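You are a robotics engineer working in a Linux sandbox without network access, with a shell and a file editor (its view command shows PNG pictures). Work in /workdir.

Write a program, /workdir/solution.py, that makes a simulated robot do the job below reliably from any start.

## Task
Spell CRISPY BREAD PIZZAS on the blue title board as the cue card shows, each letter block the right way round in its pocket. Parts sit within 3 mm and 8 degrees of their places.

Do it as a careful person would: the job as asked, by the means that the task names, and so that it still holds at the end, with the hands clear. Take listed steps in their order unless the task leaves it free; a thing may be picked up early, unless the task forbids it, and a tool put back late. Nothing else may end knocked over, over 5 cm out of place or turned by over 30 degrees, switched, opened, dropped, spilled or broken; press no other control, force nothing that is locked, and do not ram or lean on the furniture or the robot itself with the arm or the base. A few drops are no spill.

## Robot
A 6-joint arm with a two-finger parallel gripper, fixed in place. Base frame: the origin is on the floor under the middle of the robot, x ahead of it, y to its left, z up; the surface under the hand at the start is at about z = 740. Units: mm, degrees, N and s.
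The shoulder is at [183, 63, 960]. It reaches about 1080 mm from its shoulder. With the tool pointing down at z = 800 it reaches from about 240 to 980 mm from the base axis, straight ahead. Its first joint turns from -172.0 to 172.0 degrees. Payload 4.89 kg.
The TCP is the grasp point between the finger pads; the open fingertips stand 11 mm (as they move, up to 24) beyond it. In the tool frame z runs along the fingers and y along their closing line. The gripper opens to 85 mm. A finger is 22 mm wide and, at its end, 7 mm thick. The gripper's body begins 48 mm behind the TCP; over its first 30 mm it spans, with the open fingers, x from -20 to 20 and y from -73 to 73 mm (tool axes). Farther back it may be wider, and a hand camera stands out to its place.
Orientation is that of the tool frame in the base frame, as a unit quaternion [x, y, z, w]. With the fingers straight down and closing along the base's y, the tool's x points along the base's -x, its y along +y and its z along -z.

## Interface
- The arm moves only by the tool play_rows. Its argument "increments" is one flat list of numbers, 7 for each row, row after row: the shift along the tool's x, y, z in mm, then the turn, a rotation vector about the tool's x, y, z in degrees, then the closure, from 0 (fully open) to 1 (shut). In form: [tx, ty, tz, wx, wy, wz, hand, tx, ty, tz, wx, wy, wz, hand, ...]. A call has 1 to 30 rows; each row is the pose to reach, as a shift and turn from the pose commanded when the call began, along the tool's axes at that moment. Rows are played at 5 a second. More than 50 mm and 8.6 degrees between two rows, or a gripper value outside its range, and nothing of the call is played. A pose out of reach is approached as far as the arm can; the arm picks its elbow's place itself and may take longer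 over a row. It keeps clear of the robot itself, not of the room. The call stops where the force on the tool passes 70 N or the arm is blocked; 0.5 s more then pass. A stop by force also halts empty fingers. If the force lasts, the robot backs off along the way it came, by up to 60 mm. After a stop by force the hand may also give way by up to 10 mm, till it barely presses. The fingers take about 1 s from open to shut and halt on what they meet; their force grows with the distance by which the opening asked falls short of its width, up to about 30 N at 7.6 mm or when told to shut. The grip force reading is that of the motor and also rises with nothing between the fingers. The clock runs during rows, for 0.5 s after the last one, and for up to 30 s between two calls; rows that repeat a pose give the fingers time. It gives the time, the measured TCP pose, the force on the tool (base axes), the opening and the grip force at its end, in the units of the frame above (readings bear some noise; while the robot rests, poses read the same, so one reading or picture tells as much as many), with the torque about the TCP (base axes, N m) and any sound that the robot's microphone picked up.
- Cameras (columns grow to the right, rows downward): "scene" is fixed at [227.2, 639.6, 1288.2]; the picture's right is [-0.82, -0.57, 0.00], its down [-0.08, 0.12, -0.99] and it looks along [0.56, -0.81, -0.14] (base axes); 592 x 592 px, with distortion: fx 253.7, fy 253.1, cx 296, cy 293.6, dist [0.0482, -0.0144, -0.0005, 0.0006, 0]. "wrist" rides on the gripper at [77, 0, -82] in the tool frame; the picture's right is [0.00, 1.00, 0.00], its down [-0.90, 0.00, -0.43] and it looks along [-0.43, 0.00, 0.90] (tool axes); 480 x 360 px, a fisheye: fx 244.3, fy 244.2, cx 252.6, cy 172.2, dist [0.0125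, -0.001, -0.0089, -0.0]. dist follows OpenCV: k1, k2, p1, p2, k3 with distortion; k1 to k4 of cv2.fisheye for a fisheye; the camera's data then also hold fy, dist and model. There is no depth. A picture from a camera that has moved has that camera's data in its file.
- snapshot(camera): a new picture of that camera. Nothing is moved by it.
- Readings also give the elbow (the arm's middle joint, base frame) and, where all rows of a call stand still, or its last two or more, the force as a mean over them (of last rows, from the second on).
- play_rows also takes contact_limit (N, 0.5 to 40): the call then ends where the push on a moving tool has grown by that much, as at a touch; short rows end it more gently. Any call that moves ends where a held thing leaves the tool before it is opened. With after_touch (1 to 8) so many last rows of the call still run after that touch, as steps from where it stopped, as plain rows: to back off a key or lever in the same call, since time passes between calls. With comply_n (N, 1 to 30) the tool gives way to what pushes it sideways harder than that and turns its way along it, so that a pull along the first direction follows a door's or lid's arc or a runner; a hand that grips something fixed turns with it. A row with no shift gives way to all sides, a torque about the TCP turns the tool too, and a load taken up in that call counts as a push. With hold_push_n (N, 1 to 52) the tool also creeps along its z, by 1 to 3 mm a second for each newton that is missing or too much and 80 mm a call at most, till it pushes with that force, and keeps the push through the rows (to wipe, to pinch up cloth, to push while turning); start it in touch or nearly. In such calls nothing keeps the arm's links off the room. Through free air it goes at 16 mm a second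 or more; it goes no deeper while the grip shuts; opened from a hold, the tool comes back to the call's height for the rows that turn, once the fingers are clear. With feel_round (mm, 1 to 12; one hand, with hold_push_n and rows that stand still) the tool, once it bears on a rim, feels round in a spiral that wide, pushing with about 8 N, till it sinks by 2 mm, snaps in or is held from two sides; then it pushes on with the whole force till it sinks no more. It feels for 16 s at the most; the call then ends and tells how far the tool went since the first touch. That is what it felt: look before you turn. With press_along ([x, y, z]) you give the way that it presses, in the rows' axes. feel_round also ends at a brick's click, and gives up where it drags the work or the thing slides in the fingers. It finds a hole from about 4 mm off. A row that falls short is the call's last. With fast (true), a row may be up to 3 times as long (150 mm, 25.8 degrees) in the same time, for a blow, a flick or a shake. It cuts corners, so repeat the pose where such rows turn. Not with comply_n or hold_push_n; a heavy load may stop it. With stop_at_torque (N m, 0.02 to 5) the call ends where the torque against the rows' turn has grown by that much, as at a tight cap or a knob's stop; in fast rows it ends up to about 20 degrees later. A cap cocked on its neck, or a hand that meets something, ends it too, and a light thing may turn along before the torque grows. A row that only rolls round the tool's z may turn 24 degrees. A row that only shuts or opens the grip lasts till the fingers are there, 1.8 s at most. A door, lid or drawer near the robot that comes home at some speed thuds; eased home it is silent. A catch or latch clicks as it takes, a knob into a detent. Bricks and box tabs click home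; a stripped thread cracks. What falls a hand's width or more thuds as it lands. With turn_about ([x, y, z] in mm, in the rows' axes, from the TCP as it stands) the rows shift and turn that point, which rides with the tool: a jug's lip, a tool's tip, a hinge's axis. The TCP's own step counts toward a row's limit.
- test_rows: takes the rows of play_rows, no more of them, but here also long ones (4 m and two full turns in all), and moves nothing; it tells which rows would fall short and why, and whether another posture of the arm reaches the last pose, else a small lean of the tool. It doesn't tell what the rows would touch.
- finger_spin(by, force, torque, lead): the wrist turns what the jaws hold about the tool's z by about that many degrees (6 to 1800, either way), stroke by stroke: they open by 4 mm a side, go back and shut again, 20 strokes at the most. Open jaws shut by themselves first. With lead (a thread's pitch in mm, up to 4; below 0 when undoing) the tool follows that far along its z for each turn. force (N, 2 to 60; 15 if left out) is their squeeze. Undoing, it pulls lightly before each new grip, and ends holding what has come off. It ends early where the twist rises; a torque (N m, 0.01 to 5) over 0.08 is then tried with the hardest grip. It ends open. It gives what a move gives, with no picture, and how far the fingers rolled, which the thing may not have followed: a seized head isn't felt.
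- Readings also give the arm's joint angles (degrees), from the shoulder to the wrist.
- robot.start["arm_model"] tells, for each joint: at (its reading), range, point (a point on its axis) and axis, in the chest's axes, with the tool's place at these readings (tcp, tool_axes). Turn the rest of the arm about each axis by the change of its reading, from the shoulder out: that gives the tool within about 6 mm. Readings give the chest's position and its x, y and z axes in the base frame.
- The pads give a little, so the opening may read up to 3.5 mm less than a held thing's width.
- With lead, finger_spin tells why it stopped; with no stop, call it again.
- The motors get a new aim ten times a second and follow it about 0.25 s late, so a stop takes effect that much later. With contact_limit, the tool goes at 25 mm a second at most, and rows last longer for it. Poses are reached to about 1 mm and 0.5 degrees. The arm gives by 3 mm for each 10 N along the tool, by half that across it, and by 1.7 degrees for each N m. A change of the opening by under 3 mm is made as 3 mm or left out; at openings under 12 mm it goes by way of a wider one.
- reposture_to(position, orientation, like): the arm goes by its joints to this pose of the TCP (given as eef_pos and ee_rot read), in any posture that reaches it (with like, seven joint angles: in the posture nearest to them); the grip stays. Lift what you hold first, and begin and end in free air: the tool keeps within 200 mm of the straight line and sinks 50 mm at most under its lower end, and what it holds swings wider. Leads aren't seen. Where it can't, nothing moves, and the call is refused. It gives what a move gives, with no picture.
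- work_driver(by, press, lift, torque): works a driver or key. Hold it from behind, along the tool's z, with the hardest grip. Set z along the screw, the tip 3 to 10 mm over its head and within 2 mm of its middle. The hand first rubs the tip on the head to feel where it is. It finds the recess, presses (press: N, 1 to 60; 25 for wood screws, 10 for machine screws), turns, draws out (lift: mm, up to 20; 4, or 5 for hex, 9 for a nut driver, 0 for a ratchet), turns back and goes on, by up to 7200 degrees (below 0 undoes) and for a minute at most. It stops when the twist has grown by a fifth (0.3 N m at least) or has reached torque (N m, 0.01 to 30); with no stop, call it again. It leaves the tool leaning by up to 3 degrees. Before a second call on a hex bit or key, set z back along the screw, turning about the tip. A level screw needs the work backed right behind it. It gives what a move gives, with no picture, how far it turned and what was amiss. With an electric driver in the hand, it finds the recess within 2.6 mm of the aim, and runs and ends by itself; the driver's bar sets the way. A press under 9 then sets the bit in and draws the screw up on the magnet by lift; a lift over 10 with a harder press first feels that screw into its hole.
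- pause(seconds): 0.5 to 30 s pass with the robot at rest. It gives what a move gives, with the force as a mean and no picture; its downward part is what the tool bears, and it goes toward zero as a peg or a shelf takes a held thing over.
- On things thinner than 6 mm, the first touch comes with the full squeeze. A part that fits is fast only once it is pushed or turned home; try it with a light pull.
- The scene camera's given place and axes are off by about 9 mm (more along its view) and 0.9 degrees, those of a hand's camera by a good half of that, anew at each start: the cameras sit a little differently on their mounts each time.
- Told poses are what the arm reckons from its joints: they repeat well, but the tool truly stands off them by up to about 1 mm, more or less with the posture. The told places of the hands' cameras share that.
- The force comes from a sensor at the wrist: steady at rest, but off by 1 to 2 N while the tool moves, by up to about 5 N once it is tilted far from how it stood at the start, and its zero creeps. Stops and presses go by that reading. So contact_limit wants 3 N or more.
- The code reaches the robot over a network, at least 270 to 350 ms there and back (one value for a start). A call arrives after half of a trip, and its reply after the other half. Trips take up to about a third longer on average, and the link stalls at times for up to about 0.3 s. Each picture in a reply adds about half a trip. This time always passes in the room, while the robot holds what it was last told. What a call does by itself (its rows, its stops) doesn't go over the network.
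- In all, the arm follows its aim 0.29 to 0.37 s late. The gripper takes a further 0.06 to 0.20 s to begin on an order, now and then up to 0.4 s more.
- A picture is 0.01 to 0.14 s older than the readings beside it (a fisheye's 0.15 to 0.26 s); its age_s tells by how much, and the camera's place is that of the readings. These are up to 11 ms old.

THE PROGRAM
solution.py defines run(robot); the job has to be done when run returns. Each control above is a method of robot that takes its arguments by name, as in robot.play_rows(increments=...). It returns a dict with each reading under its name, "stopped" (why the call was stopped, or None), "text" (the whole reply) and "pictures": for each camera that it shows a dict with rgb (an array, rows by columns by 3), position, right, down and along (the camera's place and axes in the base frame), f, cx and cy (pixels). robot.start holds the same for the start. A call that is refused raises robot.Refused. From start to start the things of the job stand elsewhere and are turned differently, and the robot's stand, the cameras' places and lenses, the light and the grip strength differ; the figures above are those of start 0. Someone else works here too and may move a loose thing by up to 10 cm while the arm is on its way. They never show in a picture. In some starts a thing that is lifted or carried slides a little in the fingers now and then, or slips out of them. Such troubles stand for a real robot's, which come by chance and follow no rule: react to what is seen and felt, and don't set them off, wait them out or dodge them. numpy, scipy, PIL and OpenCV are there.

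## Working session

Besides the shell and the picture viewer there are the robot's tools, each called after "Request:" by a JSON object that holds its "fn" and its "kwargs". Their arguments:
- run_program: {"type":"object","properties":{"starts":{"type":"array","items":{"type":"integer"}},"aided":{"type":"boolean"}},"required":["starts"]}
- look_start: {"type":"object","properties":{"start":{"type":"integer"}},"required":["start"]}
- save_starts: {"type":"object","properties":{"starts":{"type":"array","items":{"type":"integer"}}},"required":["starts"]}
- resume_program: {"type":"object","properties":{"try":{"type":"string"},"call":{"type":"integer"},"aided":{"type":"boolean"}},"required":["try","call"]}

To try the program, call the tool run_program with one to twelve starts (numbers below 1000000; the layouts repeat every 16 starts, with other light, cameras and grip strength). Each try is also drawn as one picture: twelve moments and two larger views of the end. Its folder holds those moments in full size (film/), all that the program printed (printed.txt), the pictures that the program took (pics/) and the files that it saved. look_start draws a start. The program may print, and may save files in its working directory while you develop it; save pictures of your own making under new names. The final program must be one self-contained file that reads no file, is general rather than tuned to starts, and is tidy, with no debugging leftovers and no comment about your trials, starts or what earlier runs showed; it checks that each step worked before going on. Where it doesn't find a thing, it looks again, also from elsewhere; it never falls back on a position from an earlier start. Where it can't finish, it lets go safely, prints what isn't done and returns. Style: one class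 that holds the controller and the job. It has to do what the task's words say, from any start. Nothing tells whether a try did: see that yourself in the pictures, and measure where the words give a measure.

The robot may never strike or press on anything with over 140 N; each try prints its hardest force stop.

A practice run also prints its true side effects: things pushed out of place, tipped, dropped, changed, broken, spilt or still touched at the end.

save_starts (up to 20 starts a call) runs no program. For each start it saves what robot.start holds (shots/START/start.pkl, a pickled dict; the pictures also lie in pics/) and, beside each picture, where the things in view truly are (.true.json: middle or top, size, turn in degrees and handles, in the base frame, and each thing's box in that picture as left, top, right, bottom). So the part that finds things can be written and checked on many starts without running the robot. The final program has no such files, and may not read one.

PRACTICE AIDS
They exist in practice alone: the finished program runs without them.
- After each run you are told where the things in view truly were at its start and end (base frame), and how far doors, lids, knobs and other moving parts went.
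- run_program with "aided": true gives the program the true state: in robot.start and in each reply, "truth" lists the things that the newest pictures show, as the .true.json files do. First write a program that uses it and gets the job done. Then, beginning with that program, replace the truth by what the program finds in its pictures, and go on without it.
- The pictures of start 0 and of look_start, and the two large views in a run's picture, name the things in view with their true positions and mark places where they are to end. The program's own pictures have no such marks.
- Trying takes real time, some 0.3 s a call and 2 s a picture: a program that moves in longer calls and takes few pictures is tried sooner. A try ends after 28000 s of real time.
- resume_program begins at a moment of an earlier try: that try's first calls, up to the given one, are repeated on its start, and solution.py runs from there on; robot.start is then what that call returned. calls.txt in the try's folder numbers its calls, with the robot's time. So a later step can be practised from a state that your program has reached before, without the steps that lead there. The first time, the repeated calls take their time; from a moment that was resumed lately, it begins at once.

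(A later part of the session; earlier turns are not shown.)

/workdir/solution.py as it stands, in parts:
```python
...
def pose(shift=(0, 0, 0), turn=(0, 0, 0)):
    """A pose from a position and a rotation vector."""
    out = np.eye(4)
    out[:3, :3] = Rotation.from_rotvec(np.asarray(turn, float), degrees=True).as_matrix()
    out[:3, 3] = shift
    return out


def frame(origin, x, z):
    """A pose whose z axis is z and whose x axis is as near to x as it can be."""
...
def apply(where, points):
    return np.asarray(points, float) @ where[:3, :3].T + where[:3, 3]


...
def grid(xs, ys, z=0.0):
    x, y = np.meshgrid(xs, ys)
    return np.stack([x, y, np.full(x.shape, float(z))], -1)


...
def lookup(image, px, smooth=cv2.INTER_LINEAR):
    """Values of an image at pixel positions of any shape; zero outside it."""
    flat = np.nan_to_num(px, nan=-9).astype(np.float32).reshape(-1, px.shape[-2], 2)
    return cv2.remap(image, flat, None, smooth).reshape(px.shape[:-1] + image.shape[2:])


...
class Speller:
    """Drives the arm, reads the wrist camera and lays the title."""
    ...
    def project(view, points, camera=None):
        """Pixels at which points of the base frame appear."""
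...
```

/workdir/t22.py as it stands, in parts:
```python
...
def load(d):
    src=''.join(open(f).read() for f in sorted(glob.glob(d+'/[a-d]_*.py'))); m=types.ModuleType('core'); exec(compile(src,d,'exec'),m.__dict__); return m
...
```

View /workdir/m.png

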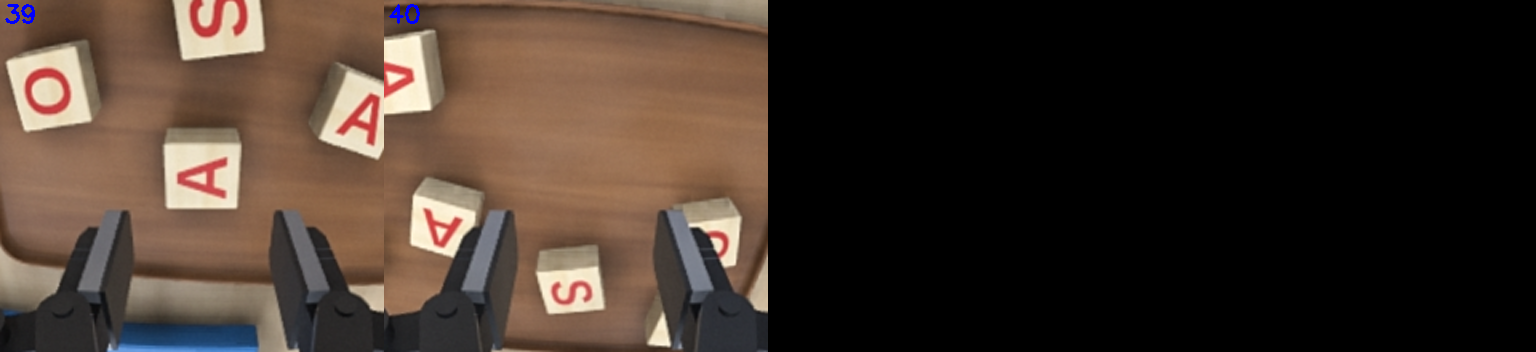

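Request:
{"fn": "run_program", "kwargs": {"starts": [1000,1001,1002,1003,1004,1005,1006,1007,1008,1009,1010,1011], "aided": false}}

```text
start 1000: the program ran to its end; ended at 489 s after 229 calls; force stops 0; side effects: none; picture: runs/020_start1000/film.png
truly, at the start (base frame, mm): blue title board middle [855.0, -128.0, 751.0], turned -92.0 degrees; letter c block middle [756.0, 144.0, 753.0], turned -177.0 degrees; letter r block middle [716.0, -455.0, 753.0], turned -171.0 degrees; letter i block middle [821.0, 169.0, 753.0], turned -104.0 degrees; letter s block middle [706.0, -335.0, 753.0], turned -165.0 degrees; letter p block middle [652.0, -432.0, 753.0], turned -93.0 degrees; letter y block middle [830.0, -325.0, 753.0], turned -176.0 degrees; letter b block middle [691.0, 119.0, 753.0], turned -99.0 degrees; letter r block middle [698.0, 183.0, 753.0], turned -18.0 degrees; letter e block middle [879.0, 130.0, 753.0], turned 165.0 degrees; letter a block middle [770.0, -358.0, 753.0], turned -80.0 degrees; letter d block middle [749.0, 84.0, 753.0], turned -96.0 degrees; letter p block middle [763.0, 204.0, 753.0], turned -86.0 degrees; letter i block middle [840.0, -444.0, 753.0], turned -2.0 degrees; letter z block middle [647.0, -368.0, 753.0], turned -165.0 degrees; letter z block middle [814.0, 105.0, 753.0], turned -2.0 degrees
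truly, at the end (base frame, mm): blue title board middle [855.0, -128.0, 751.0], turned -92.0 degrees; letter c block middle [898.0, -35.0, 765.0], turned -92.0 degrees; letter r block middle [841.0, -89.0, 765.0], turned -91.0 degrees; letter i block middle [895.0, -109.0, 765.0], turned -92.0 degrees; letter s block middle [894.0, -148.0, 765.0], turned -91.0 degrees; letter p block middle [894.0, -186.0, 765.0], turned -92.0 degrees; letter y block middle [892.0, -224.0, 765.0], turned -92.0 degrees; letter b block middle [842.0, -52.0, 765.0], turned -92.0 degrees; letter r block middle [898.0, -72.0, 765.0], turned -91.0 degrees; letter e block middle [839.0, -128.0, 765.0], turned -92.0 degrees; letter a block middle [838.0, -165.0, 765.0], turned -92.0 degrees; letter d block middle [837.0, -203.0, 765.0], turned -92.0 degrees; letter p block middle [786.0, -31.0, 765.0], turned -92.0 degrees; letter i block middle [785.0, -69.0, 765.0], turned -91.0 degrees; letter z block middle [782.0, -144.0, 765.0], turned -92.0 degrees; letter z block middle [784.0, -106.0, 765.0], turned -92.0 degrees
The title is laid.

start 1001: the program ran to its end; ended at 562 s after 256 calls; force stops 0; side effects: none; picture: runs/020_start1001/film.png
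truly, at the start (base frame, mm): blue title board middle [774.0, -226.0, 751.0], turned -95.0 degrees; letter c block middle [692.0, 62.0, 753.0], turned -170.0 degrees; letter r block middle [740.0, -589.0, 753.0], turned 178.0 degrees; letter i block middle [754.0, 94.0, 753.0], turned -98.0 degrees; letter s block middle [753.0, -470.0, 753.0], turned -175.0 degrees; letter p block middle [682.0, -555.0, 753.0], turned -104.0 degrees; letter y block middle [876.0, -483.0, 753.0], turned 173.0 degrees; letter b block middle [629.0, 30.0, 753.0], turned -93.0 degrees; letter r block middle [630.0, 94.0, 753.0], turned -11.0 degrees; letter e block middle [816.0, 61.0, 753.0], turned 171.0 degrees; letter a block middle [812.0, -504.0, 753.0], turned -91.0 degrees; letter d block middle [691.0, 2.0, 753.0], turned -89.0 degrees; letter p block middle [692.0, 122.0, 753.0], turned -79.0 degrees; letter i block middle [864.0, -602.0, 753.0], turned -13.0 degrees; letter z block middle [688.0, -491.0, 753.0], turned -176.0 degrees; letter z block middle [753.0, 30.0, 753.0], turned 4.0 degrees
truly, at the end (base frame, mm): blue title board middle [772.0, -225.0, 751.0], turned -95.0 degrees; letter c block middle [820.0, -134.0, 765.0], turned -96.0 degrees; letter r block middle [759.0, -187.0, 765.0], turned -95.0 degrees; letter i block middle [814.0, -210.0, 765.0], turned -95.0 degrees; letter s block middle [810.0, -248.0, 765.0], turned -95.0 degrees; letter p block middle [806.0, -286.0, 765.0], turned -94.0 degrees; letter y block middle [804.0, -324.0, 765.0], turned -95.0 degrees; letter b block middle [762.0, -148.0, 765.0], turned -96.0 degrees; letter r block middle [816.0, -172.0, 765.0], turned -95.0 degrees; letter e block middle [756.0, -225.0,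 765.0], turned -95.0 degrees; letter a block middle [752.0, -262.0, 765.0], turned -95.0 degrees; letter d block middle [750.0, -299.0, 765.0], turned -95.0 degrees; letter p block middle [707.0, -125.0, 765.0], turned -95.0 degrees; letter i block middle [704.0, -163.0, 765.0], turned -95.0 degrees; letter z block middle [699.0, -239.0, 765.0], turned -95.0 degrees; letter z block middle [701.0, -200.0, 765.0], turned -95.0 degrees
Setback: the grip on block S failed
Setback: a block slipped out of the fingers
The title is laid.

start 1002: the program ran to its end; ended at 486 s after 230 calls; force stops 0; side effects: none; picture: runs/020_start1002/film.png
truly, at the start (base frame, mm): blue title board middle [687.0, -126.0, 751.0], turned -95.0 degrees; letter c block middle [579.0, 147.0, 753.0], turned -174.0 degrees; letter r block middle [680.0, -457.0, 753.0], turned -177.0 degrees; letter i block middle [643.0, 174.0, 753.0], turned -102.0 degrees; letter s block middle [683.0, -337.0, 753.0], turned -171.0 degrees; letter p block middle [619.0, -428.0, 753.0], turned -99.0 degrees; letter y block middle [807.0, -340.0, 753.0], turned 177.0 degrees; letter b block middle [515.0, 120.0, 753.0], turned -97.0 degrees; letter r block middle [519.0, 184.0, 753.0], turned -15.0 degrees; letter e block middle [702.0, 138.0, 753.0], turned 167.0 degrees; letter a block middle [744.0, -367.0, 753.0], turned -86.0 degrees; letter d block middle [574.0, 87.0, 753.0], turned -93.0 degrees; letter p block middle [583.0, 207.0, 753.0], turned -83.0 degrees; letter i block middle [804.0, -460.0, 753.0], turned -8.0 degrees; letter z block middle [620.0, -364.0, 753.0], turned -171.0 degrees; letter z block middle [638.0, 111.0, 753.0], turned 0.0 degrees
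truly, at the end (base frame, mm): blue title board middle [687.0, -127.0, 751.0], turned -95.0 degrees; letter c block middle [735.0, -35.0, 765.0], turned -94.0 degrees; letter r block middle [674.0, -87.0, 765.0], turned -96.0 degrees; letter i block middle [728.0, -111.0, 765.0], turned -95.0 degrees; letter s block middle [725.0, -149.0, 765.0], turned -95.0 degrees; letter p block middle [723.0, -187.0, 765.0], turned -94.0 degrees; letter y block middle [719.0, -224.0, 765.0], turned -95.0 degrees; letter b block middle [677.0, -50.0, 765.0], turned -95.0 degrees; letter r block middle [732.0, -73.0, 765.0], turned -96.0 degrees; letter e block middle [671.0, -125.0, 765.0], turned -95.0 degrees; letter a block middle [668.0, -164.0, 765.0], turned -95.0 degrees; letter d block middle [665.0, -201.0, 765.0], turned -94.0 degrees; letter p block middle [622.0, -26.0, 765.0], turned -94.0 degrees; letter i block middle [619.0, -64.0, 765.0], turned -94.0 degrees; letter z block middle [614.0, -140.0, 765.0], turned -94.0 degrees; letter z block middle [616.0, -102.0, 765.0], turned -95.0 degrees
The title is laid.

start 1003: the program ran to its end; ended at 619 s after 261 calls; force stops 0; side effects: none; picture: runs/020_start1003/film.png
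truly, at the start (base frame, mm): blue title board middle [804.0, -114.0, 751.0], turned 4.0 degrees; letter c block middle [754.0, 127.0, 753.0], turned -169.0 degrees; letter r block middle [757.0, -431.0, 753.0], turned 176.0 degrees; letter i block middle [815.0, 160.0, 753.0], turned -97.0 degrees; letter s block middle [775.0, -313.0, 753.0], turned -178.0 degrees; letter p block middle [700.0, -395.0, 753.0], turned -106.0 degrees; letter y block middle [898.0, -331.0, 753.0], turned 170.0 degrees; letter b block middle [692.0, 94.0, 753.0], turned -91.0 degrees; letter r block middle [691.0, 158.0, 753.0], turned -10.0 degrees; letter e block middle [878.0, 130.0, 753.0], turned 172.0 degrees; letter a block middle [832.0, -349.0, 753.0], turned -94.0 degrees; letter d block middle [755.0, 67.0, 753.0], turned -88.0 degrees; letter p block middle [753.0, 187.0, 753.0], turned -78.0 degrees; letter i block middle [880.0, -449.0, 753.0], turned -15.0 degrees; letter z block middle [709.0, -331.0, 753.0], turned -178.0 degrees; letter z block middle [816.0, 96.0, 753.0], turned 6.0 degrees
truly, at the end (base frame, mm): blue title board middle [802.0, -114.0, 751.0], turned 2.0 degrees; letter c block middle [706.0, -77.0, 765.0], turned 2.0 degrees; letter r block middle [764.0, -132.0, 765.0], turned 2.0 degrees; letter i block middle [781.0, -75.0, 765.0], turned 2.0 degrees; letter s block middle [819.0, -73.0, 765.0], turned 2.0 degrees; letter p block middle [710.0, -189.0, 765.0], turned 2.0 degrees; letter y block middle [895.0, -71.0, 765.0], turned 2.0 degrees; letter b block middle [727.0, -132.0, 765.0], turned 2.0 degrees; letter r block middle [744.0, -76.0, 765.0], turned 2.0 degrees; letter e block middle [803.0, -129.0, 765.0], turned 2.0 degrees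; letter a block middle [841.0, -128.0, 765.0], turned 2.0 degrees; letter d block middle [878.0, -127.0, 765.0], turned 3.0 degrees; letter p block middle [858.0, -72.0, 765.0], turned 2.0 degrees; letter i block middle [747.0, -188.0, 765.0], turned 2.0 degrees; letter z block middle [785.0, -187.0, 765.0], turned 2.0 degrees; letter z block middle [824.0, -185.0, 765.0], turned 2.0 degrees
The title is laid.

start 1004: the program ran to its end; ended at 494 s after 228 calls; force stops 0; side effects: none; picture: runs/020_start1004/film.png
truly, at the start (base frame, mm): blue title board middle [641.0, -63.0, 751.0], turned -93.0 degrees; letter c block middle [671.0, 193.0, 753.0], turned -170.0 degrees; letter r block middle [582.0, -413.0, 753.0], turned -171.0 degrees; letter i block middle [733.0, 225.0, 753.0], turned -97.0 degrees; letter s block middle [572.0, -294.0, 753.0], turned -165.0 degrees; letter p block middle [518.0, -390.0, 753.0], turned -93.0 degrees; letter y block middle [696.0, -284.0, 753.0], turned -177.0 degrees; letter b block middle [609.0, 161.0, 753.0], turned -92.0 degrees; letter r block middle [609.0, 225.0, 753.0], turned -11.0 degrees; letter e block middle [795.0, 194.0, 753.0], turned 172.0 degrees; letter a block middle [636.0, -317.0, 753.0], turned -81.0 degrees; letter d block middle [671.0, 133.0, 753.0], turned -88.0 degrees; letter p block middle [670.0, 253.0, 753.0], turned -79.0 degrees; letter i block middle [705.0, -404.0, 753.0], turned -2.0 degrees; letter z block middle [513.0, -327.0, 753.0], turned -165.0 degrees; letter z block middle [733.0, 161.0, 753.0], turned 5.0 degrees
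truly, at the end (base frame, mm): blue title board middle [638.0, -66.0, 751.0], turned -93.0 degrees; letter c block middle [683.0, 26.0, 765.0], turned -93.0 degrees; letter r block middle [624.0, -28.0, 765.0], turned -92.0 degrees; letter i block middle [679.0, -49.0, 765.0], turned -92.0 degrees; letter s block middle [677.0, -88.0, 765.0], turned -93.0 degrees; letter p block middle [570.0, 32.0, 765.0], turned -92.0 degrees; letter y block middle [673.0, -163.0, 765.0], turned -93.0 degrees; letter b block middle [626.0, 10.0, 765.0], turned -93.0 degrees; letter r block middle [681.0, -11.0, 765.0], turned -93.0 degrees; letter e block middle [622.0, -66.0, 765.0], turned -93.0 degrees; letter a block middle [620.0, -104.0, 765.0], turned -93.0 degrees; letter d block middle [619.0, -141.0, 765.0], turned -93.0 degrees; letter p block middle [675.0, -126.0, 765.0], turned -92.0 degrees; letter i block middle [569.0, -6.0, 765.0], turned -93.0 degrees; letter z block middle [565.0, -82.0, 765.0], turned -93.0 degrees; letter z block middle [567.0, -44.0, 765.0], turned -93.0 degrees
The title is laid.

start 1005: the program ran to its end; ended at 523 s after 235 calls; force stops 0; side effects: none; picture: runs/020_start1005/film.png
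truly, at the start (base frame, mm): blue title board middle [665.0, -230.0, 751.0], turned -85.0 degrees; letter c block middle [652.0, 43.0, 753.0], turned -163.0 degrees; letter r block middle [701.0, -578.0, 753.0], turned -172.0 degrees; letter i block middle [710.0, 82.0, 753.0], turned -90.0 degrees; letter s block middle [692.0, -458.0, 753.0], turned -165.0 degrees; letter p block middle [637.0, -555.0, 753.0], turned -94.0 degrees; letter y block middle [815.0, -449.0, 753.0], turned -177.0 degrees; letter b block middle [595.0, 4.0, 753.0], turned -85.0 degrees; letter r block middle [587.0, 67.0, 753.0], turned -4.0 degrees; letter e block middle [775.0, 58.0, 753.0], turned 178.0 degrees; letter a block middle [756.0, -482.0, 753.0], turned -81.0 degrees; letter d block middle [660.0, -17.0, 753.0], turned -82.0 degrees; letter p block middle [645.0, 102.0, 753.0], turned -72.0 degrees; letter i block middle [825.0, -569.0, 753.0], turned -2.0 degrees; letter z block middle [632.0, -491.0, 753.0], turned -165.0 degrees; letter z block middle [718.0, 19.0, 753.0], turned 12.0 degrees
truly, at the end (base frame, mm): blue title board middle [660.0, -228.0, 751.0], turned -85.0 degrees; letter c block middle [691.0, -130.0, 765.0], turned -85.0 degrees; letter r block middle [641.0, -192.0, 765.0], turned -84.0 degrees; letter i block middle [698.0, -206.0, 765.0], turned -85.0 degrees; letter s block middle [702.0, -244.0, 765.0], turned -85.0 degrees; letter p block middle [706.0, -281.0, 765.0], turned -85.0 degrees; letter y block middle [709.0, -320.0, 765.0], turned -85.0 degrees; letter b block middle [637.0, -154.0, 765.0], turned -85.0 degrees; letter r block middle [695.0, -168.0, 765.0], turned -85.0 degrees; letter e block middle [644.0, -229.0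, 765.0], turned -85.0 degrees; letter a block middle [648.0, -268.0, 765.0], turned -85.0 degrees; letter d block middle [651.0, -305.0, 765.0], turned -84.0 degrees; letter p block middle [580.0, -141.0, 765.0], turned -85.0 degrees; letter i block middle [584.0, -179.0, 765.0], turned -85.0 degrees; letter z block middle [591.0, -254.0, 765.0], turned -85.0 degrees; letter z block middle [587.0, -216.0, 765.0], turned -85.0 degrees
The title is laid.

start 1006: the program ran to its end; ended at 503 s after 237 calls; force stops 0; side effects: none; picture: runs/020_start1006/film.png
truly, at the start (base frame, mm): blue title board middle [759.0, -182.0, 751.0], turned -87.0 degrees; letter c block middle [741.0, 90.0, 753.0], turned -175.0 degrees; letter r block middle [787.0, -515.0, 753.0], turned 178.0 degrees; letter i block middle [806.0, 116.0, 753.0], turned -103.0 degrees; letter s block middle [801.0, -395.0, 753.0], turned -176.0 degrees; letter p block middle [729.0, -480.0, 753.0], turned -104.0 degrees; letter y block middle [924.0, -409.0, 753.0], turned 172.0 degrees; letter b block middle [676.0, 64.0, 753.0], turned -98.0 degrees; letter r block middle [682.0, 127.0, 753.0], turned -16.0 degrees; letter e block middle [864.0, 78.0, 753.0], turned 166.0 degrees; letter a block middle [859.0, -430.0, 753.0], turned -92.0 degrees; letter d block middle [735.0, 30.0, 753.0], turned -94.0 degrees; letter p block middle [747.0, 149.0, 753.0], turned -84.0 degrees; letter i block middle [910.0, -528.0, 753.0], turned -13.0 degrees; letter z block middle [736.0, -416.0, 753.0], turned -176.0 degrees; letter z block middle [800.0, 52.0, 753.0], turned -1.0 degrees
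truly, at the end (base frame, mm): blue title board middle [758.0, -181.0, 751.0], turned -86.0 degrees; letter c block middle [793.0, -84.0, 765.0], turned -86.0 degrees; letter r block middle [739.0, -145.0, 765.0], turned -85.0 degrees; letter i block middle [797.0, -160.0, 765.0], turned -86.0 degrees; letter s block middle [799.0, -198.0, 765.0], turned -86.0 degrees; letter p block middle [803.0, -235.0, 765.0], turned -86.0 degrees; letter y block middle [804.0, -274.0, 765.0], turned -86.0 degrees; letter b block middle [737.0, -107.0, 765.0], turned -86.0 degrees; letter r block middle [794.0, -122.0, 765.0], turned -86.0 degrees; letter e block middle [742.0, -182.0, 765.0], turned -86.0 degrees; letter a block middle [744.0, -220.0, 765.0], turned -86.0 degrees; letter d block middle [748.0, -258.0, 765.0], turned -86.0 degrees; letter p block middle [680.0, -92.0, 765.0], turned -86.0 degrees; letter i block middle [683.0, -129.0, 765.0], turned -86.0 degrees; letter z block middle [688.0, -205.0, 765.0], turned -86.0 degrees; letter z block middle [685.0, -166.0, 765.0], turned -86.0 degrees
The title is laid.

start 1007: the program ran to its end; ended at 481 s after 228 calls; force stops 0; side effects: none; picture: runs/020_start1007/film.png
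truly, at the start (base frame, mm): blue title board middle [898.0, -177.0, 751.0], turned -86.0 degrees; letter c block middle [850.0, 97.0, 753.0], turned -172.0 degrees; letter r block middle [784.0, -509.0, 753.0], turned -176.0 degrees; letter i block middle [913.0, 127.0, 753.0], turned -99.0 degrees; letter s block middle [784.0, -389.0, 753.0], turned -169.0 degrees; letter p block middle [722.0, -481.0, 753.0], turned -98.0 degrees; letter y block middle [908.0, -389.0, 753.0], turned 179.0 degrees; letter b block middle [787.0, 67.0, 753.0], turned -94.0 degrees; letter r block middle [789.0, 131.0, 753.0], turned -13.0 degrees; letter e block middle [974.0, 93.0, 753.0], turned 170.0 degrees; letter a block middle [846.0, -417.0, 753.0], turned -85.0 degrees; letter d block middle [848.0, 37.0, 753.0], turned -91.0 degrees; letter p block middle [852.0, 157.0, 753.0], turned -81.0 degrees; letter i block middle [908.0, -509.0, 753.0], turned -7.0 degrees; letter z block middle [722.0, -417.0, 753.0], turned -169.0 degrees; letter z block middle [911.0, 63.0, 753.0], turned 3.0 degrees
truly, at the end (base frame, mm): blue title board middle [897.0, -179.0, 751.0], turned -87.0 degrees; letter c block middle [932.0, -81.0, 765.0], turned -86.0 degrees; letter r block middle [879.0, -142.0, 765.0], turned -87.0 degrees; letter i block middle [935.0, -158.0, 765.0], turned -87.0 degrees; letter s block middle [938.0, -196.0, 765.0], turned -86.0 degrees; letter p block middle [939.0, -234.0, 765.0], turned -86.0 degrees; letter y block middle [941.0, -271.0, 765.0], turned -86.0 degrees; letter b block middle [876.0, -104.0, 765.0], turned -87.0 degrees; letter r block middle [933.0, -119.0, 765.0], turned -87.0 degrees; letter e block middle [881.0, -180.0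, 765.0], turned -87.0 degrees; letter a block middle [883.0, -218.0, 765.0], turned -87.0 degrees; letter d block middle [885.0, -255.0, 765.0], turned -86.0 degrees; letter p block middle [820.0, -88.0, 765.0], turned -85.0 degrees; letter i block middle [821.0, -126.0, 765.0], turned -87.0 degrees; letter z block middle [826.0, -202.0, 765.0], turned -87.0 degrees; letter z block middle [824.0, -163.0, 765.0], turned -87.0 degrees
The title is laid.

start 1008: the program ran to its end; ended at 500 s after 227 calls; force stops 0; side effects: none; picture: runs/020_start1008/film.png
truly, at the start (base frame, mm): blue title board middle [795.0, -135.0, 751.0], turned -86.0 degrees; letter c block middle [750.0, 124.0, 753.0], turned -171.0 degrees; letter r block middle [753.0, -478.0, 753.0], turned -179.0 degrees; letter i block middle [813.0, 155.0, 753.0], turned -98.0 degrees; letter s block middle [760.0, -358.0, 753.0], turned -173.0 degrees; letter p block middle [693.0, -446.0, 753.0], turned -101.0 degrees; letter y block middle [884.0, -365.0, 753.0], turned 175.0 degrees; letter b block middle [688.0, 93.0, 753.0], turned -93.0 degrees; letter r block middle [689.0, 157.0, 753.0], turned -12.0 degrees; letter e block middle [874.0, 122.0, 753.0], turned 170.0 degrees; letter a block middle [820.0, -390.0, 753.0], turned -89.0 degrees; letter d block middle [749.0, 64.0, 753.0], turned -90.0 degrees; letter p block middle [751.0, 184.0, 753.0], turned -80.0 degrees; letter i block middle [877.0, -485.0, 753.0], turned -10.0 degrees; letter z block middle [696.0, -382.0, 753.0], turned -173.0 degrees; letter z block middle [812.0, 91.0, 753.0], turned 4.0 degrees
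truly, at the end (base frame, mm): blue title board middle [788.0, -133.0, 751.0], turned -85.0 degrees; letter c block middle [820.0, -36.0, 765.0], turned -85.0 degrees; letter r block middle [769.0, -98.0, 765.0], turned -85.0 degrees; letter i block middle [826.0, -111.0, 765.0], turned -85.0 degrees; letter s block middle [830.0, -149.0, 765.0], turned -85.0 degrees; letter p block middle [833.0, -187.0, 765.0], turned -84.0 degrees; letter y block middle [836.0, -225.0, 765.0], turned -84.0 degrees; letter b block middle [766.0, -59.0, 765.0], turned -85.0 degrees; letter r block middle [823.0, -74.0, 765.0], turned -85.0 degrees; letter e block middle [771.0, -135.0, 765.0], turned -85.0 degrees; letter a block middle [775.0, -173.0, 765.0], turned -85.0 degrees; letter d block middle [778.0, -210.0, 765.0], turned -85.0 degrees; letter p block middle [708.0, -46.0, 765.0], turned -85.0 degrees; letter i block middle [711.0, -84.0, 765.0], turned -85.0 degrees; letter z block middle [718.0, -159.0, 765.0], turned -84.0 degrees; letter z block middle [715.0, -121.0, 765.0], turned -85.0 degrees
The title is laid.

start 1009: the program ran to its end; ended at 527 s after 233 calls; force stops 0; side effects: none; picture: runs/020_start1009/film.png
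truly, at the start (base frame, mm): blue title board middle [659.0, -183.0, 751.0], turned -86.0 degrees; letter c block middle [632.0, 86.0, 753.0], turned -164.0 degrees; letter r block middle [641.0, -521.0, 753.0], turned -175.0 degrees; letter i block middle [691.0, 124.0, 753.0], turned -92.0 degrees; letter s block middle [640.0, -401.0, 753.0], turned -169.0 degrees; letter p block middle [579.0, -494.0, 753.0], turned -97.0 degrees; letter y block middle [764.0, -400.0, 753.0], turned 179.0 degrees; letter b block middle [574.0, 48.0, 753.0], turned -87.0 degrees; letter r block middle [568.0, 112.0, 753.0], turned -5.0 degrees; letter e block middle [756.0, 98.0, 753.0], turned 177.0 degrees; letter a block middle [702.0, -429.0, 753.0], turned -85.0 degrees; letter d block middle [638.0, 26.0, 753.0], turned -83.0 degrees; letter p block middle [627.0, 146.0, 753.0], turned -73.0 degrees; letter i block middle [765.0, -520.0, 753.0], turned -6.0 degrees; letter z block middle [578.0, -430.0, 753.0], turned -169.0 degrees; letter z block middle [697.0, 60.0, 753.0], turned 10.0 degrees
truly, at the end (base frame, mm): blue title board middle [653.0, -186.0, 751.0], turned -85.0 degrees; letter c block middle [686.0, -89.0, 765.0], turned -85.0 degrees; letter r block middle [634.0, -149.0, 765.0], turned -85.0 degrees; letter i block middle [691.0, -164.0, 765.0], turned -85.0 degrees; letter s block middle [695.0, -202.0, 765.0], turned -85.0 degrees; letter p block middle [698.0, -240.0, 765.0], turned -85.0 degrees; letter y block middle [702.0, -277.0, 765.0], turned -85.0 degrees; letter b block middle [632.0, -112.0, 765.0], turned -85.0 degrees; letter r block middle [689.0, -126.0, 765.0], turned -85.0 degrees; letter e block middle [638.0, -188.0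, 765.0], turned -85.0 degrees; letter a block middle [641.0, -224.0, 765.0], turned -85.0 degrees; letter d block middle [644.0, -263.0, 765.0], turned -85.0 degrees; letter p block middle [574.0, -97.0, 765.0], turned -85.0 degrees; letter i block middle [578.0, -134.0, 765.0], turned -85.0 degrees; letter z block middle [583.0, -211.0, 765.0], turned -85.0 degrees; letter z block middle [580.0, -173.0, 765.0], turned -85.0 degrees
The title is laid.

start 1010: the program ran to its end; ended at 514 s after 246 calls; force stops 0; side effects: none; picture: runs/020_start1010/film.png
truly, at the start (base frame, mm): blue title board middle [671.0, -118.0, 751.0], turned 165.0 degrees; letter c block middle [694.0, 150.0, 753.0], turned -169.0 degrees; letter r block middle [651.0, -474.0, 753.0], turned 165.0 degrees; letter i block middle [756.0, 183.0, 753.0], turned -97.0 degrees; letter s block middle [691.0, -361.0, 753.0], turned 171.0 degrees; letter p block middle [602.0, -427.0, 753.0], turned -118.0 degrees; letter y block middle [808.0, -403.0, 753.0], turned 159.0 degrees; letter b block middle [633.0, 117.0, 753.0], turned -92.0 degrees; letter r block middle [632.0, 181.0, 753.0], turned -10.0 degrees; letter e block middle [818.0, 152.0, 753.0], turned 172.0 degrees; letter a block middle [740.0, -408.0, 753.0], turned -105.0 degrees; letter d block middle [695.0, 90.0, 753.0], turned -88.0 degrees; letter p block middle [694.0, 210.0, 753.0], turned -78.0 degrees; letter i block middle [768.0, -516.0, 753.0], turned -26.0 degrees; letter z block middle [624.0, -367.0, 753.0], turned 171.0 degrees; letter z block middle [757.0, 119.0, 753.0], turned 5.0 degrees
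truly, at the end (base frame, mm): blue title board middle [669.0, -117.0, 751.0], turned 166.0 degrees; letter c block middle [751.0, -179.0, 765.0], turned 166.0 degrees; letter r block middle [714.0, -170.0, 765.0], turned 167.0 degrees; letter i block middle [742.0, -62.0, 765.0], turned 166.0 degrees; letter s block middle [641.0, -151.0, 765.0], turned 166.0 degrees; letter p block middle [603.0, -142.0, 765.0], turned 167.0 degrees; letter y block middle [567.0, -133.0, 765.0], turned 166.0 degrees; letter b block middle [746.0, -120.0, 765.0], turned 166.0 degrees; letter r block middle [709.0, -111.0, 765.0], turned 167.0 degrees; letter e block middle [672.0, -101.0, 765.0], turned 166.0 degrees; letter a block middle [635.0, -93.0, 765.0], turned 166.0 degrees; letter d block middle [599.0, -83.0, 765.0], turned 167.0 degrees; letter p block middle [778.0, -71.0, 765.0], turned 166.0 degrees; letter i block middle [677.0, -160.0, 765.0], turned 166.0 degrees; letter z block middle [667.0, -43.0, 765.0], turned 166.0 degrees; letter z block middle [705.0, -52.0, 765.0], turned 166.0 degrees
Setback: a block slipped out of the fingers
The title is laid.

start 1011: the program ran to its end; ended at 566 s after 257 calls; force stops 0; side effects: none; picture: runs/020_start1011/film.png
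truly, at the start (base frame, mm): blue title board middle [686.0, -57.0, 751.0], turned 176.0 degrees; letter c block middle [698.0, 192.0, 753.0], turned -169.0 degrees; letter r block middle [673.0, -410.0, 753.0], turned -146.0 degrees; letter i block middle [759.0, 224.0, 753.0], turned -97.0 degrees; letter s block middle [614.0, -306.0, 753.0], turned -140.0 degrees; letter p block middle [605.0, -417.0, 753.0], turned -68.0 degrees; letter y block middle [722.0, -245.0, 753.0], turned -152.0 degrees; letter b block middle [636.0, 159.0, 753.0], turned -92.0 degrees; letter r block middle [635.0, 223.0, 753.0], turned -11.0 degrees; letter e block middle [822.0, 193.0, 753.0], turned 172.0 degrees; letter a block middle [682.0, -300.0, 753.0], turned -56.0 degrees; letter d block middle [698.0, 132.0, 753.0], turned -88.0 degrees; letter p block middle [697.0, 252.0, 753.0], turned -78.0 degrees; letter i block middle [781.0, -349.0, 753.0], turned 23.0 degrees; letter z block middle [574.0, -361.0, 753.0], turned -140.0 degrees; letter z block middle [760.0, 160.0, 753.0], turned 5.0 degrees
truly, at the end (base frame, mm): blue title board middle [684.0, -58.0, 751.0], turned 176.0 degrees; letter c block middle [777.0, -103.0, 765.0], turned 176.0 degrees; letter r block middle [738.0, -101.0, 765.0], turned 176.0 degrees; letter i block middle [745.0, 10.0, 765.0], turned 176.0 degrees; letter s block middle [662.0, -96.0, 765.0], turned 176.0 degrees; letter p block middle [624.0, -94.0, 765.0], turned 177.0 degrees; letter y block middle [587.0, -92.0, 765.0], turned 177.0 degrees; letter b block middle [761.0, -47.0, 765.0], turned 178.0 degrees; letter r block middle [722.0, -45.0, 765.0], turned 178.0 degrees; letter e block middle [684.0, -42.0, 765.0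], turned 176.0 degrees; letter a block middle [647.0, -40.0, 765.0], turned 176.0 degrees; letter d block middle [609.0, -37.0, 765.0], turned 176.0 degrees; letter p block middle [783.0, 8.0, 765.0], turned 177.0 degrees; letter i block middle [701.0, -99.0, 765.0], turned 177.0 degrees; letter z block middle [669.0, 15.0, 765.0], turned 176.0 degrees; letter z block middle [707.0, 13.0, 765.0], turned 176.0 degrees
The title is laid.
```

```bash
cd /workdir && ls runs/020_start1000 runs/020_start1000/film && ls runs/020_start1000/pics | tail -6 && python3 -c "
from PIL import Image
import glob
for f in sorted(glob.glob('runs/020_start1000/film/*')): print(f, Image.open(f).size)
print(Image.open('runs/020_start1000/film.png').size)"
```

```text
runs/020_start1000:
calls.txt
film
film.png
pics
printed.txt
solution.py

runs/020_start1000/film:
00_0s.png
01_29s.png
02_53s.png
03_71s.png
04_95s.png
05_130s.png
06_168s.png
07_215s.png
08_268s.png
09_317s.png
10_398s.png
11_489s.png
265_wrist.json
265_wrist.png
267_wrist.json
267_wrist.png
269_wrist.json
269_wrist.png
runs/020_start1000/film/00_0s.png (640, 400)
runs/020_start1000/film/01_29s.png (640, 400)
runs/020_start1000/film/02_53s.png (640, 400)
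runs/020_start1000/film/03_71s.png (640, 400)
runs/020_start1000/film/04_95s.png (640, 400)
runs/020_start1000/film/05_130s.png (640, 400)
runs/020_start1000/film/06_168s.png (640, 400)
runs/020_start1000/film/07_215s.png (640, 400)
runs/020_start1000/film/08_268s.png (640, 400)
runs/020_start1000/film/09_317s.png (640, 400)
runs/020_start1000/film/10_398s.png (640, 400)
runs/020_start1000/film/11_489s.png (640, 400)
(1280, 1000)
```

View /workdir/runs/020_start1001/film.png

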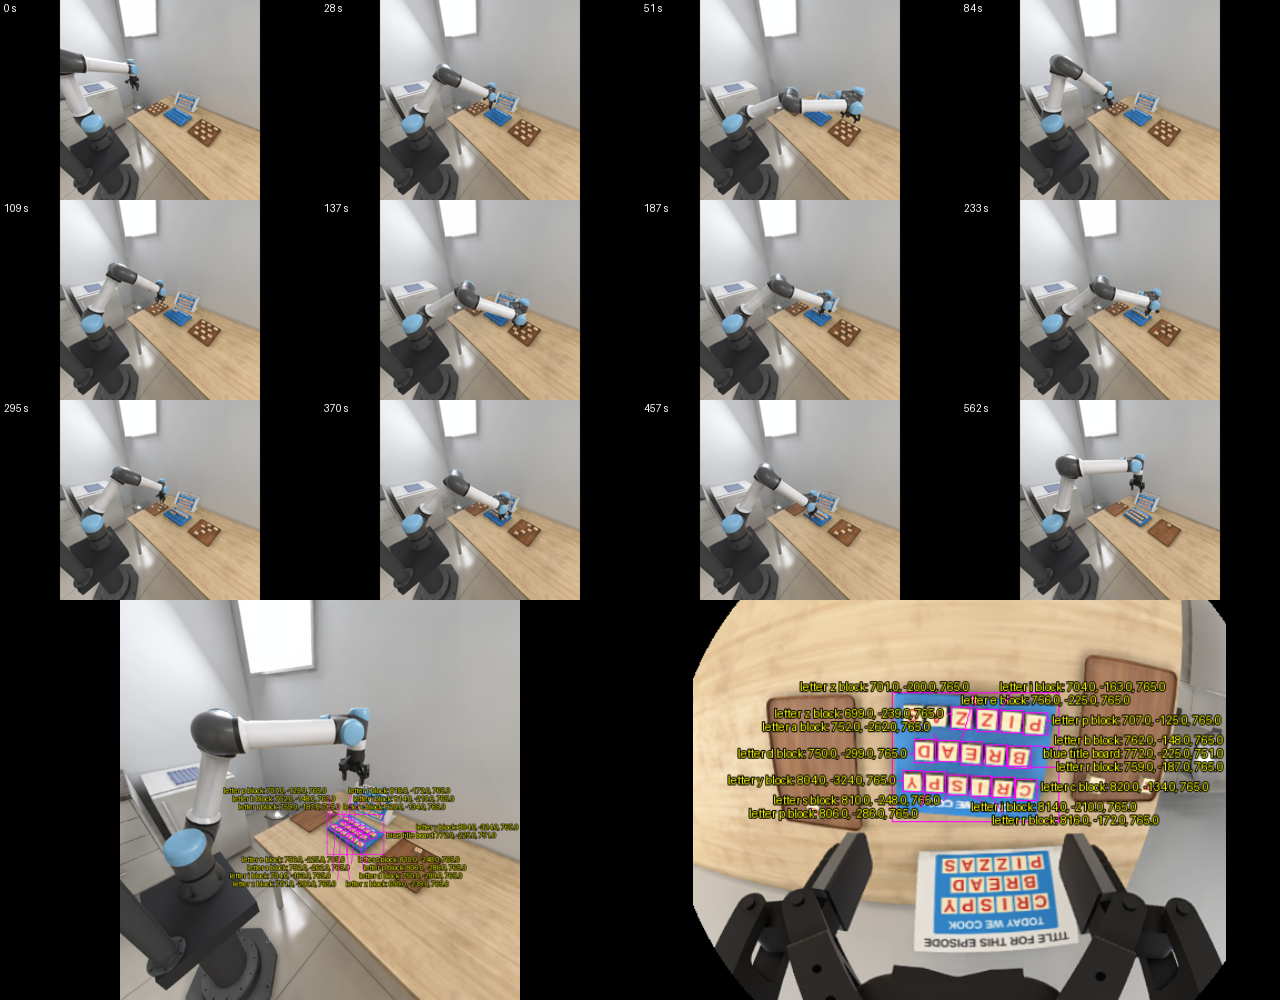

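```bash
cd /workdir && cat runs/020_start1000/pics/269_wrist.json; cat > t25.py <<'EOF'
import glob, json, sys, numpy as np, cv2
from PIL import Image
import solution as S
boards = {1000:(855,-128,-92),1001:(772,-225,-95),1002:(687,-127,-95),1003:(802,-114,2),1004:(638,-66,-93),1005:(660,-228,-85),
          1006:(758,-181,-86),1007:(897,-179,-87),1008:(788,-133,-85),1009:(653,-186,-85),1010:(669,-117,166),1011:(684,-58,176)}
tiles=[]
for s,(x,y,yaw) in boards.items():
    B=S.pose([x,y,762],S.UP*yaw)
    best=None
    for f in sorted(glob.glob(f'runs/020_start{s}/pics/*_wrist.json'))[-5:]:
        d=json.load(open(f))
        cam=S.frame(np.array(d['position']),np.array(d['right']),np.array(d['along']))
        v=S.SimpleNamespace(camera=cam,dist=np.array(d['dist']),focal=np.array([d['f'],d['fy']]),centre=np.array([d['cx'],d['cy']]))
        p=S.Speller.project(v,S.apply(B,[[76,-72,12]]))[0]
        score=np.hypot(p[0]-240,p[1]-130)
        if best is None or score<best[0]: best=(score,f,v)
    _,f,v=best
    rgb=np.array(Image.open(f[:-5]+'.png').convert('RGB'))
    pts=S.apply(B,S.grid(np.arange(-10,135,0.4),np.arange(10,-110,-0.4),12))
    t=S.lookup(rgb,S.Speller.project(v,pts)).copy()
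    cv2.putText(t,str(s),(4,20),0,0.7,(0,255,0),2)
    tiles.append(t)
m=np.vstack([np.hstack(tiles[i:i+4]) for i in (0,4,8)])
Image.fromarray(m).save('m1.png'); print(m.shape)
EOF
python3 t25.py
```

```text
{"position": [780.7, -257.5, 904.8], "right": [-0.9995, 0.0328, 0.0011], "down": [0.03, 0.9002, 0.4344], "along": [0.0132, 0.4342, -0.9008], "f": 244.3, "cx": 252.6, "cy": 172.2, "fy": 244.2, "dist": [0.0125, -0.001, -0.0089, -0.0], "model": "fisheye", "age_s": 0.171}(900, 1452, 3)
```

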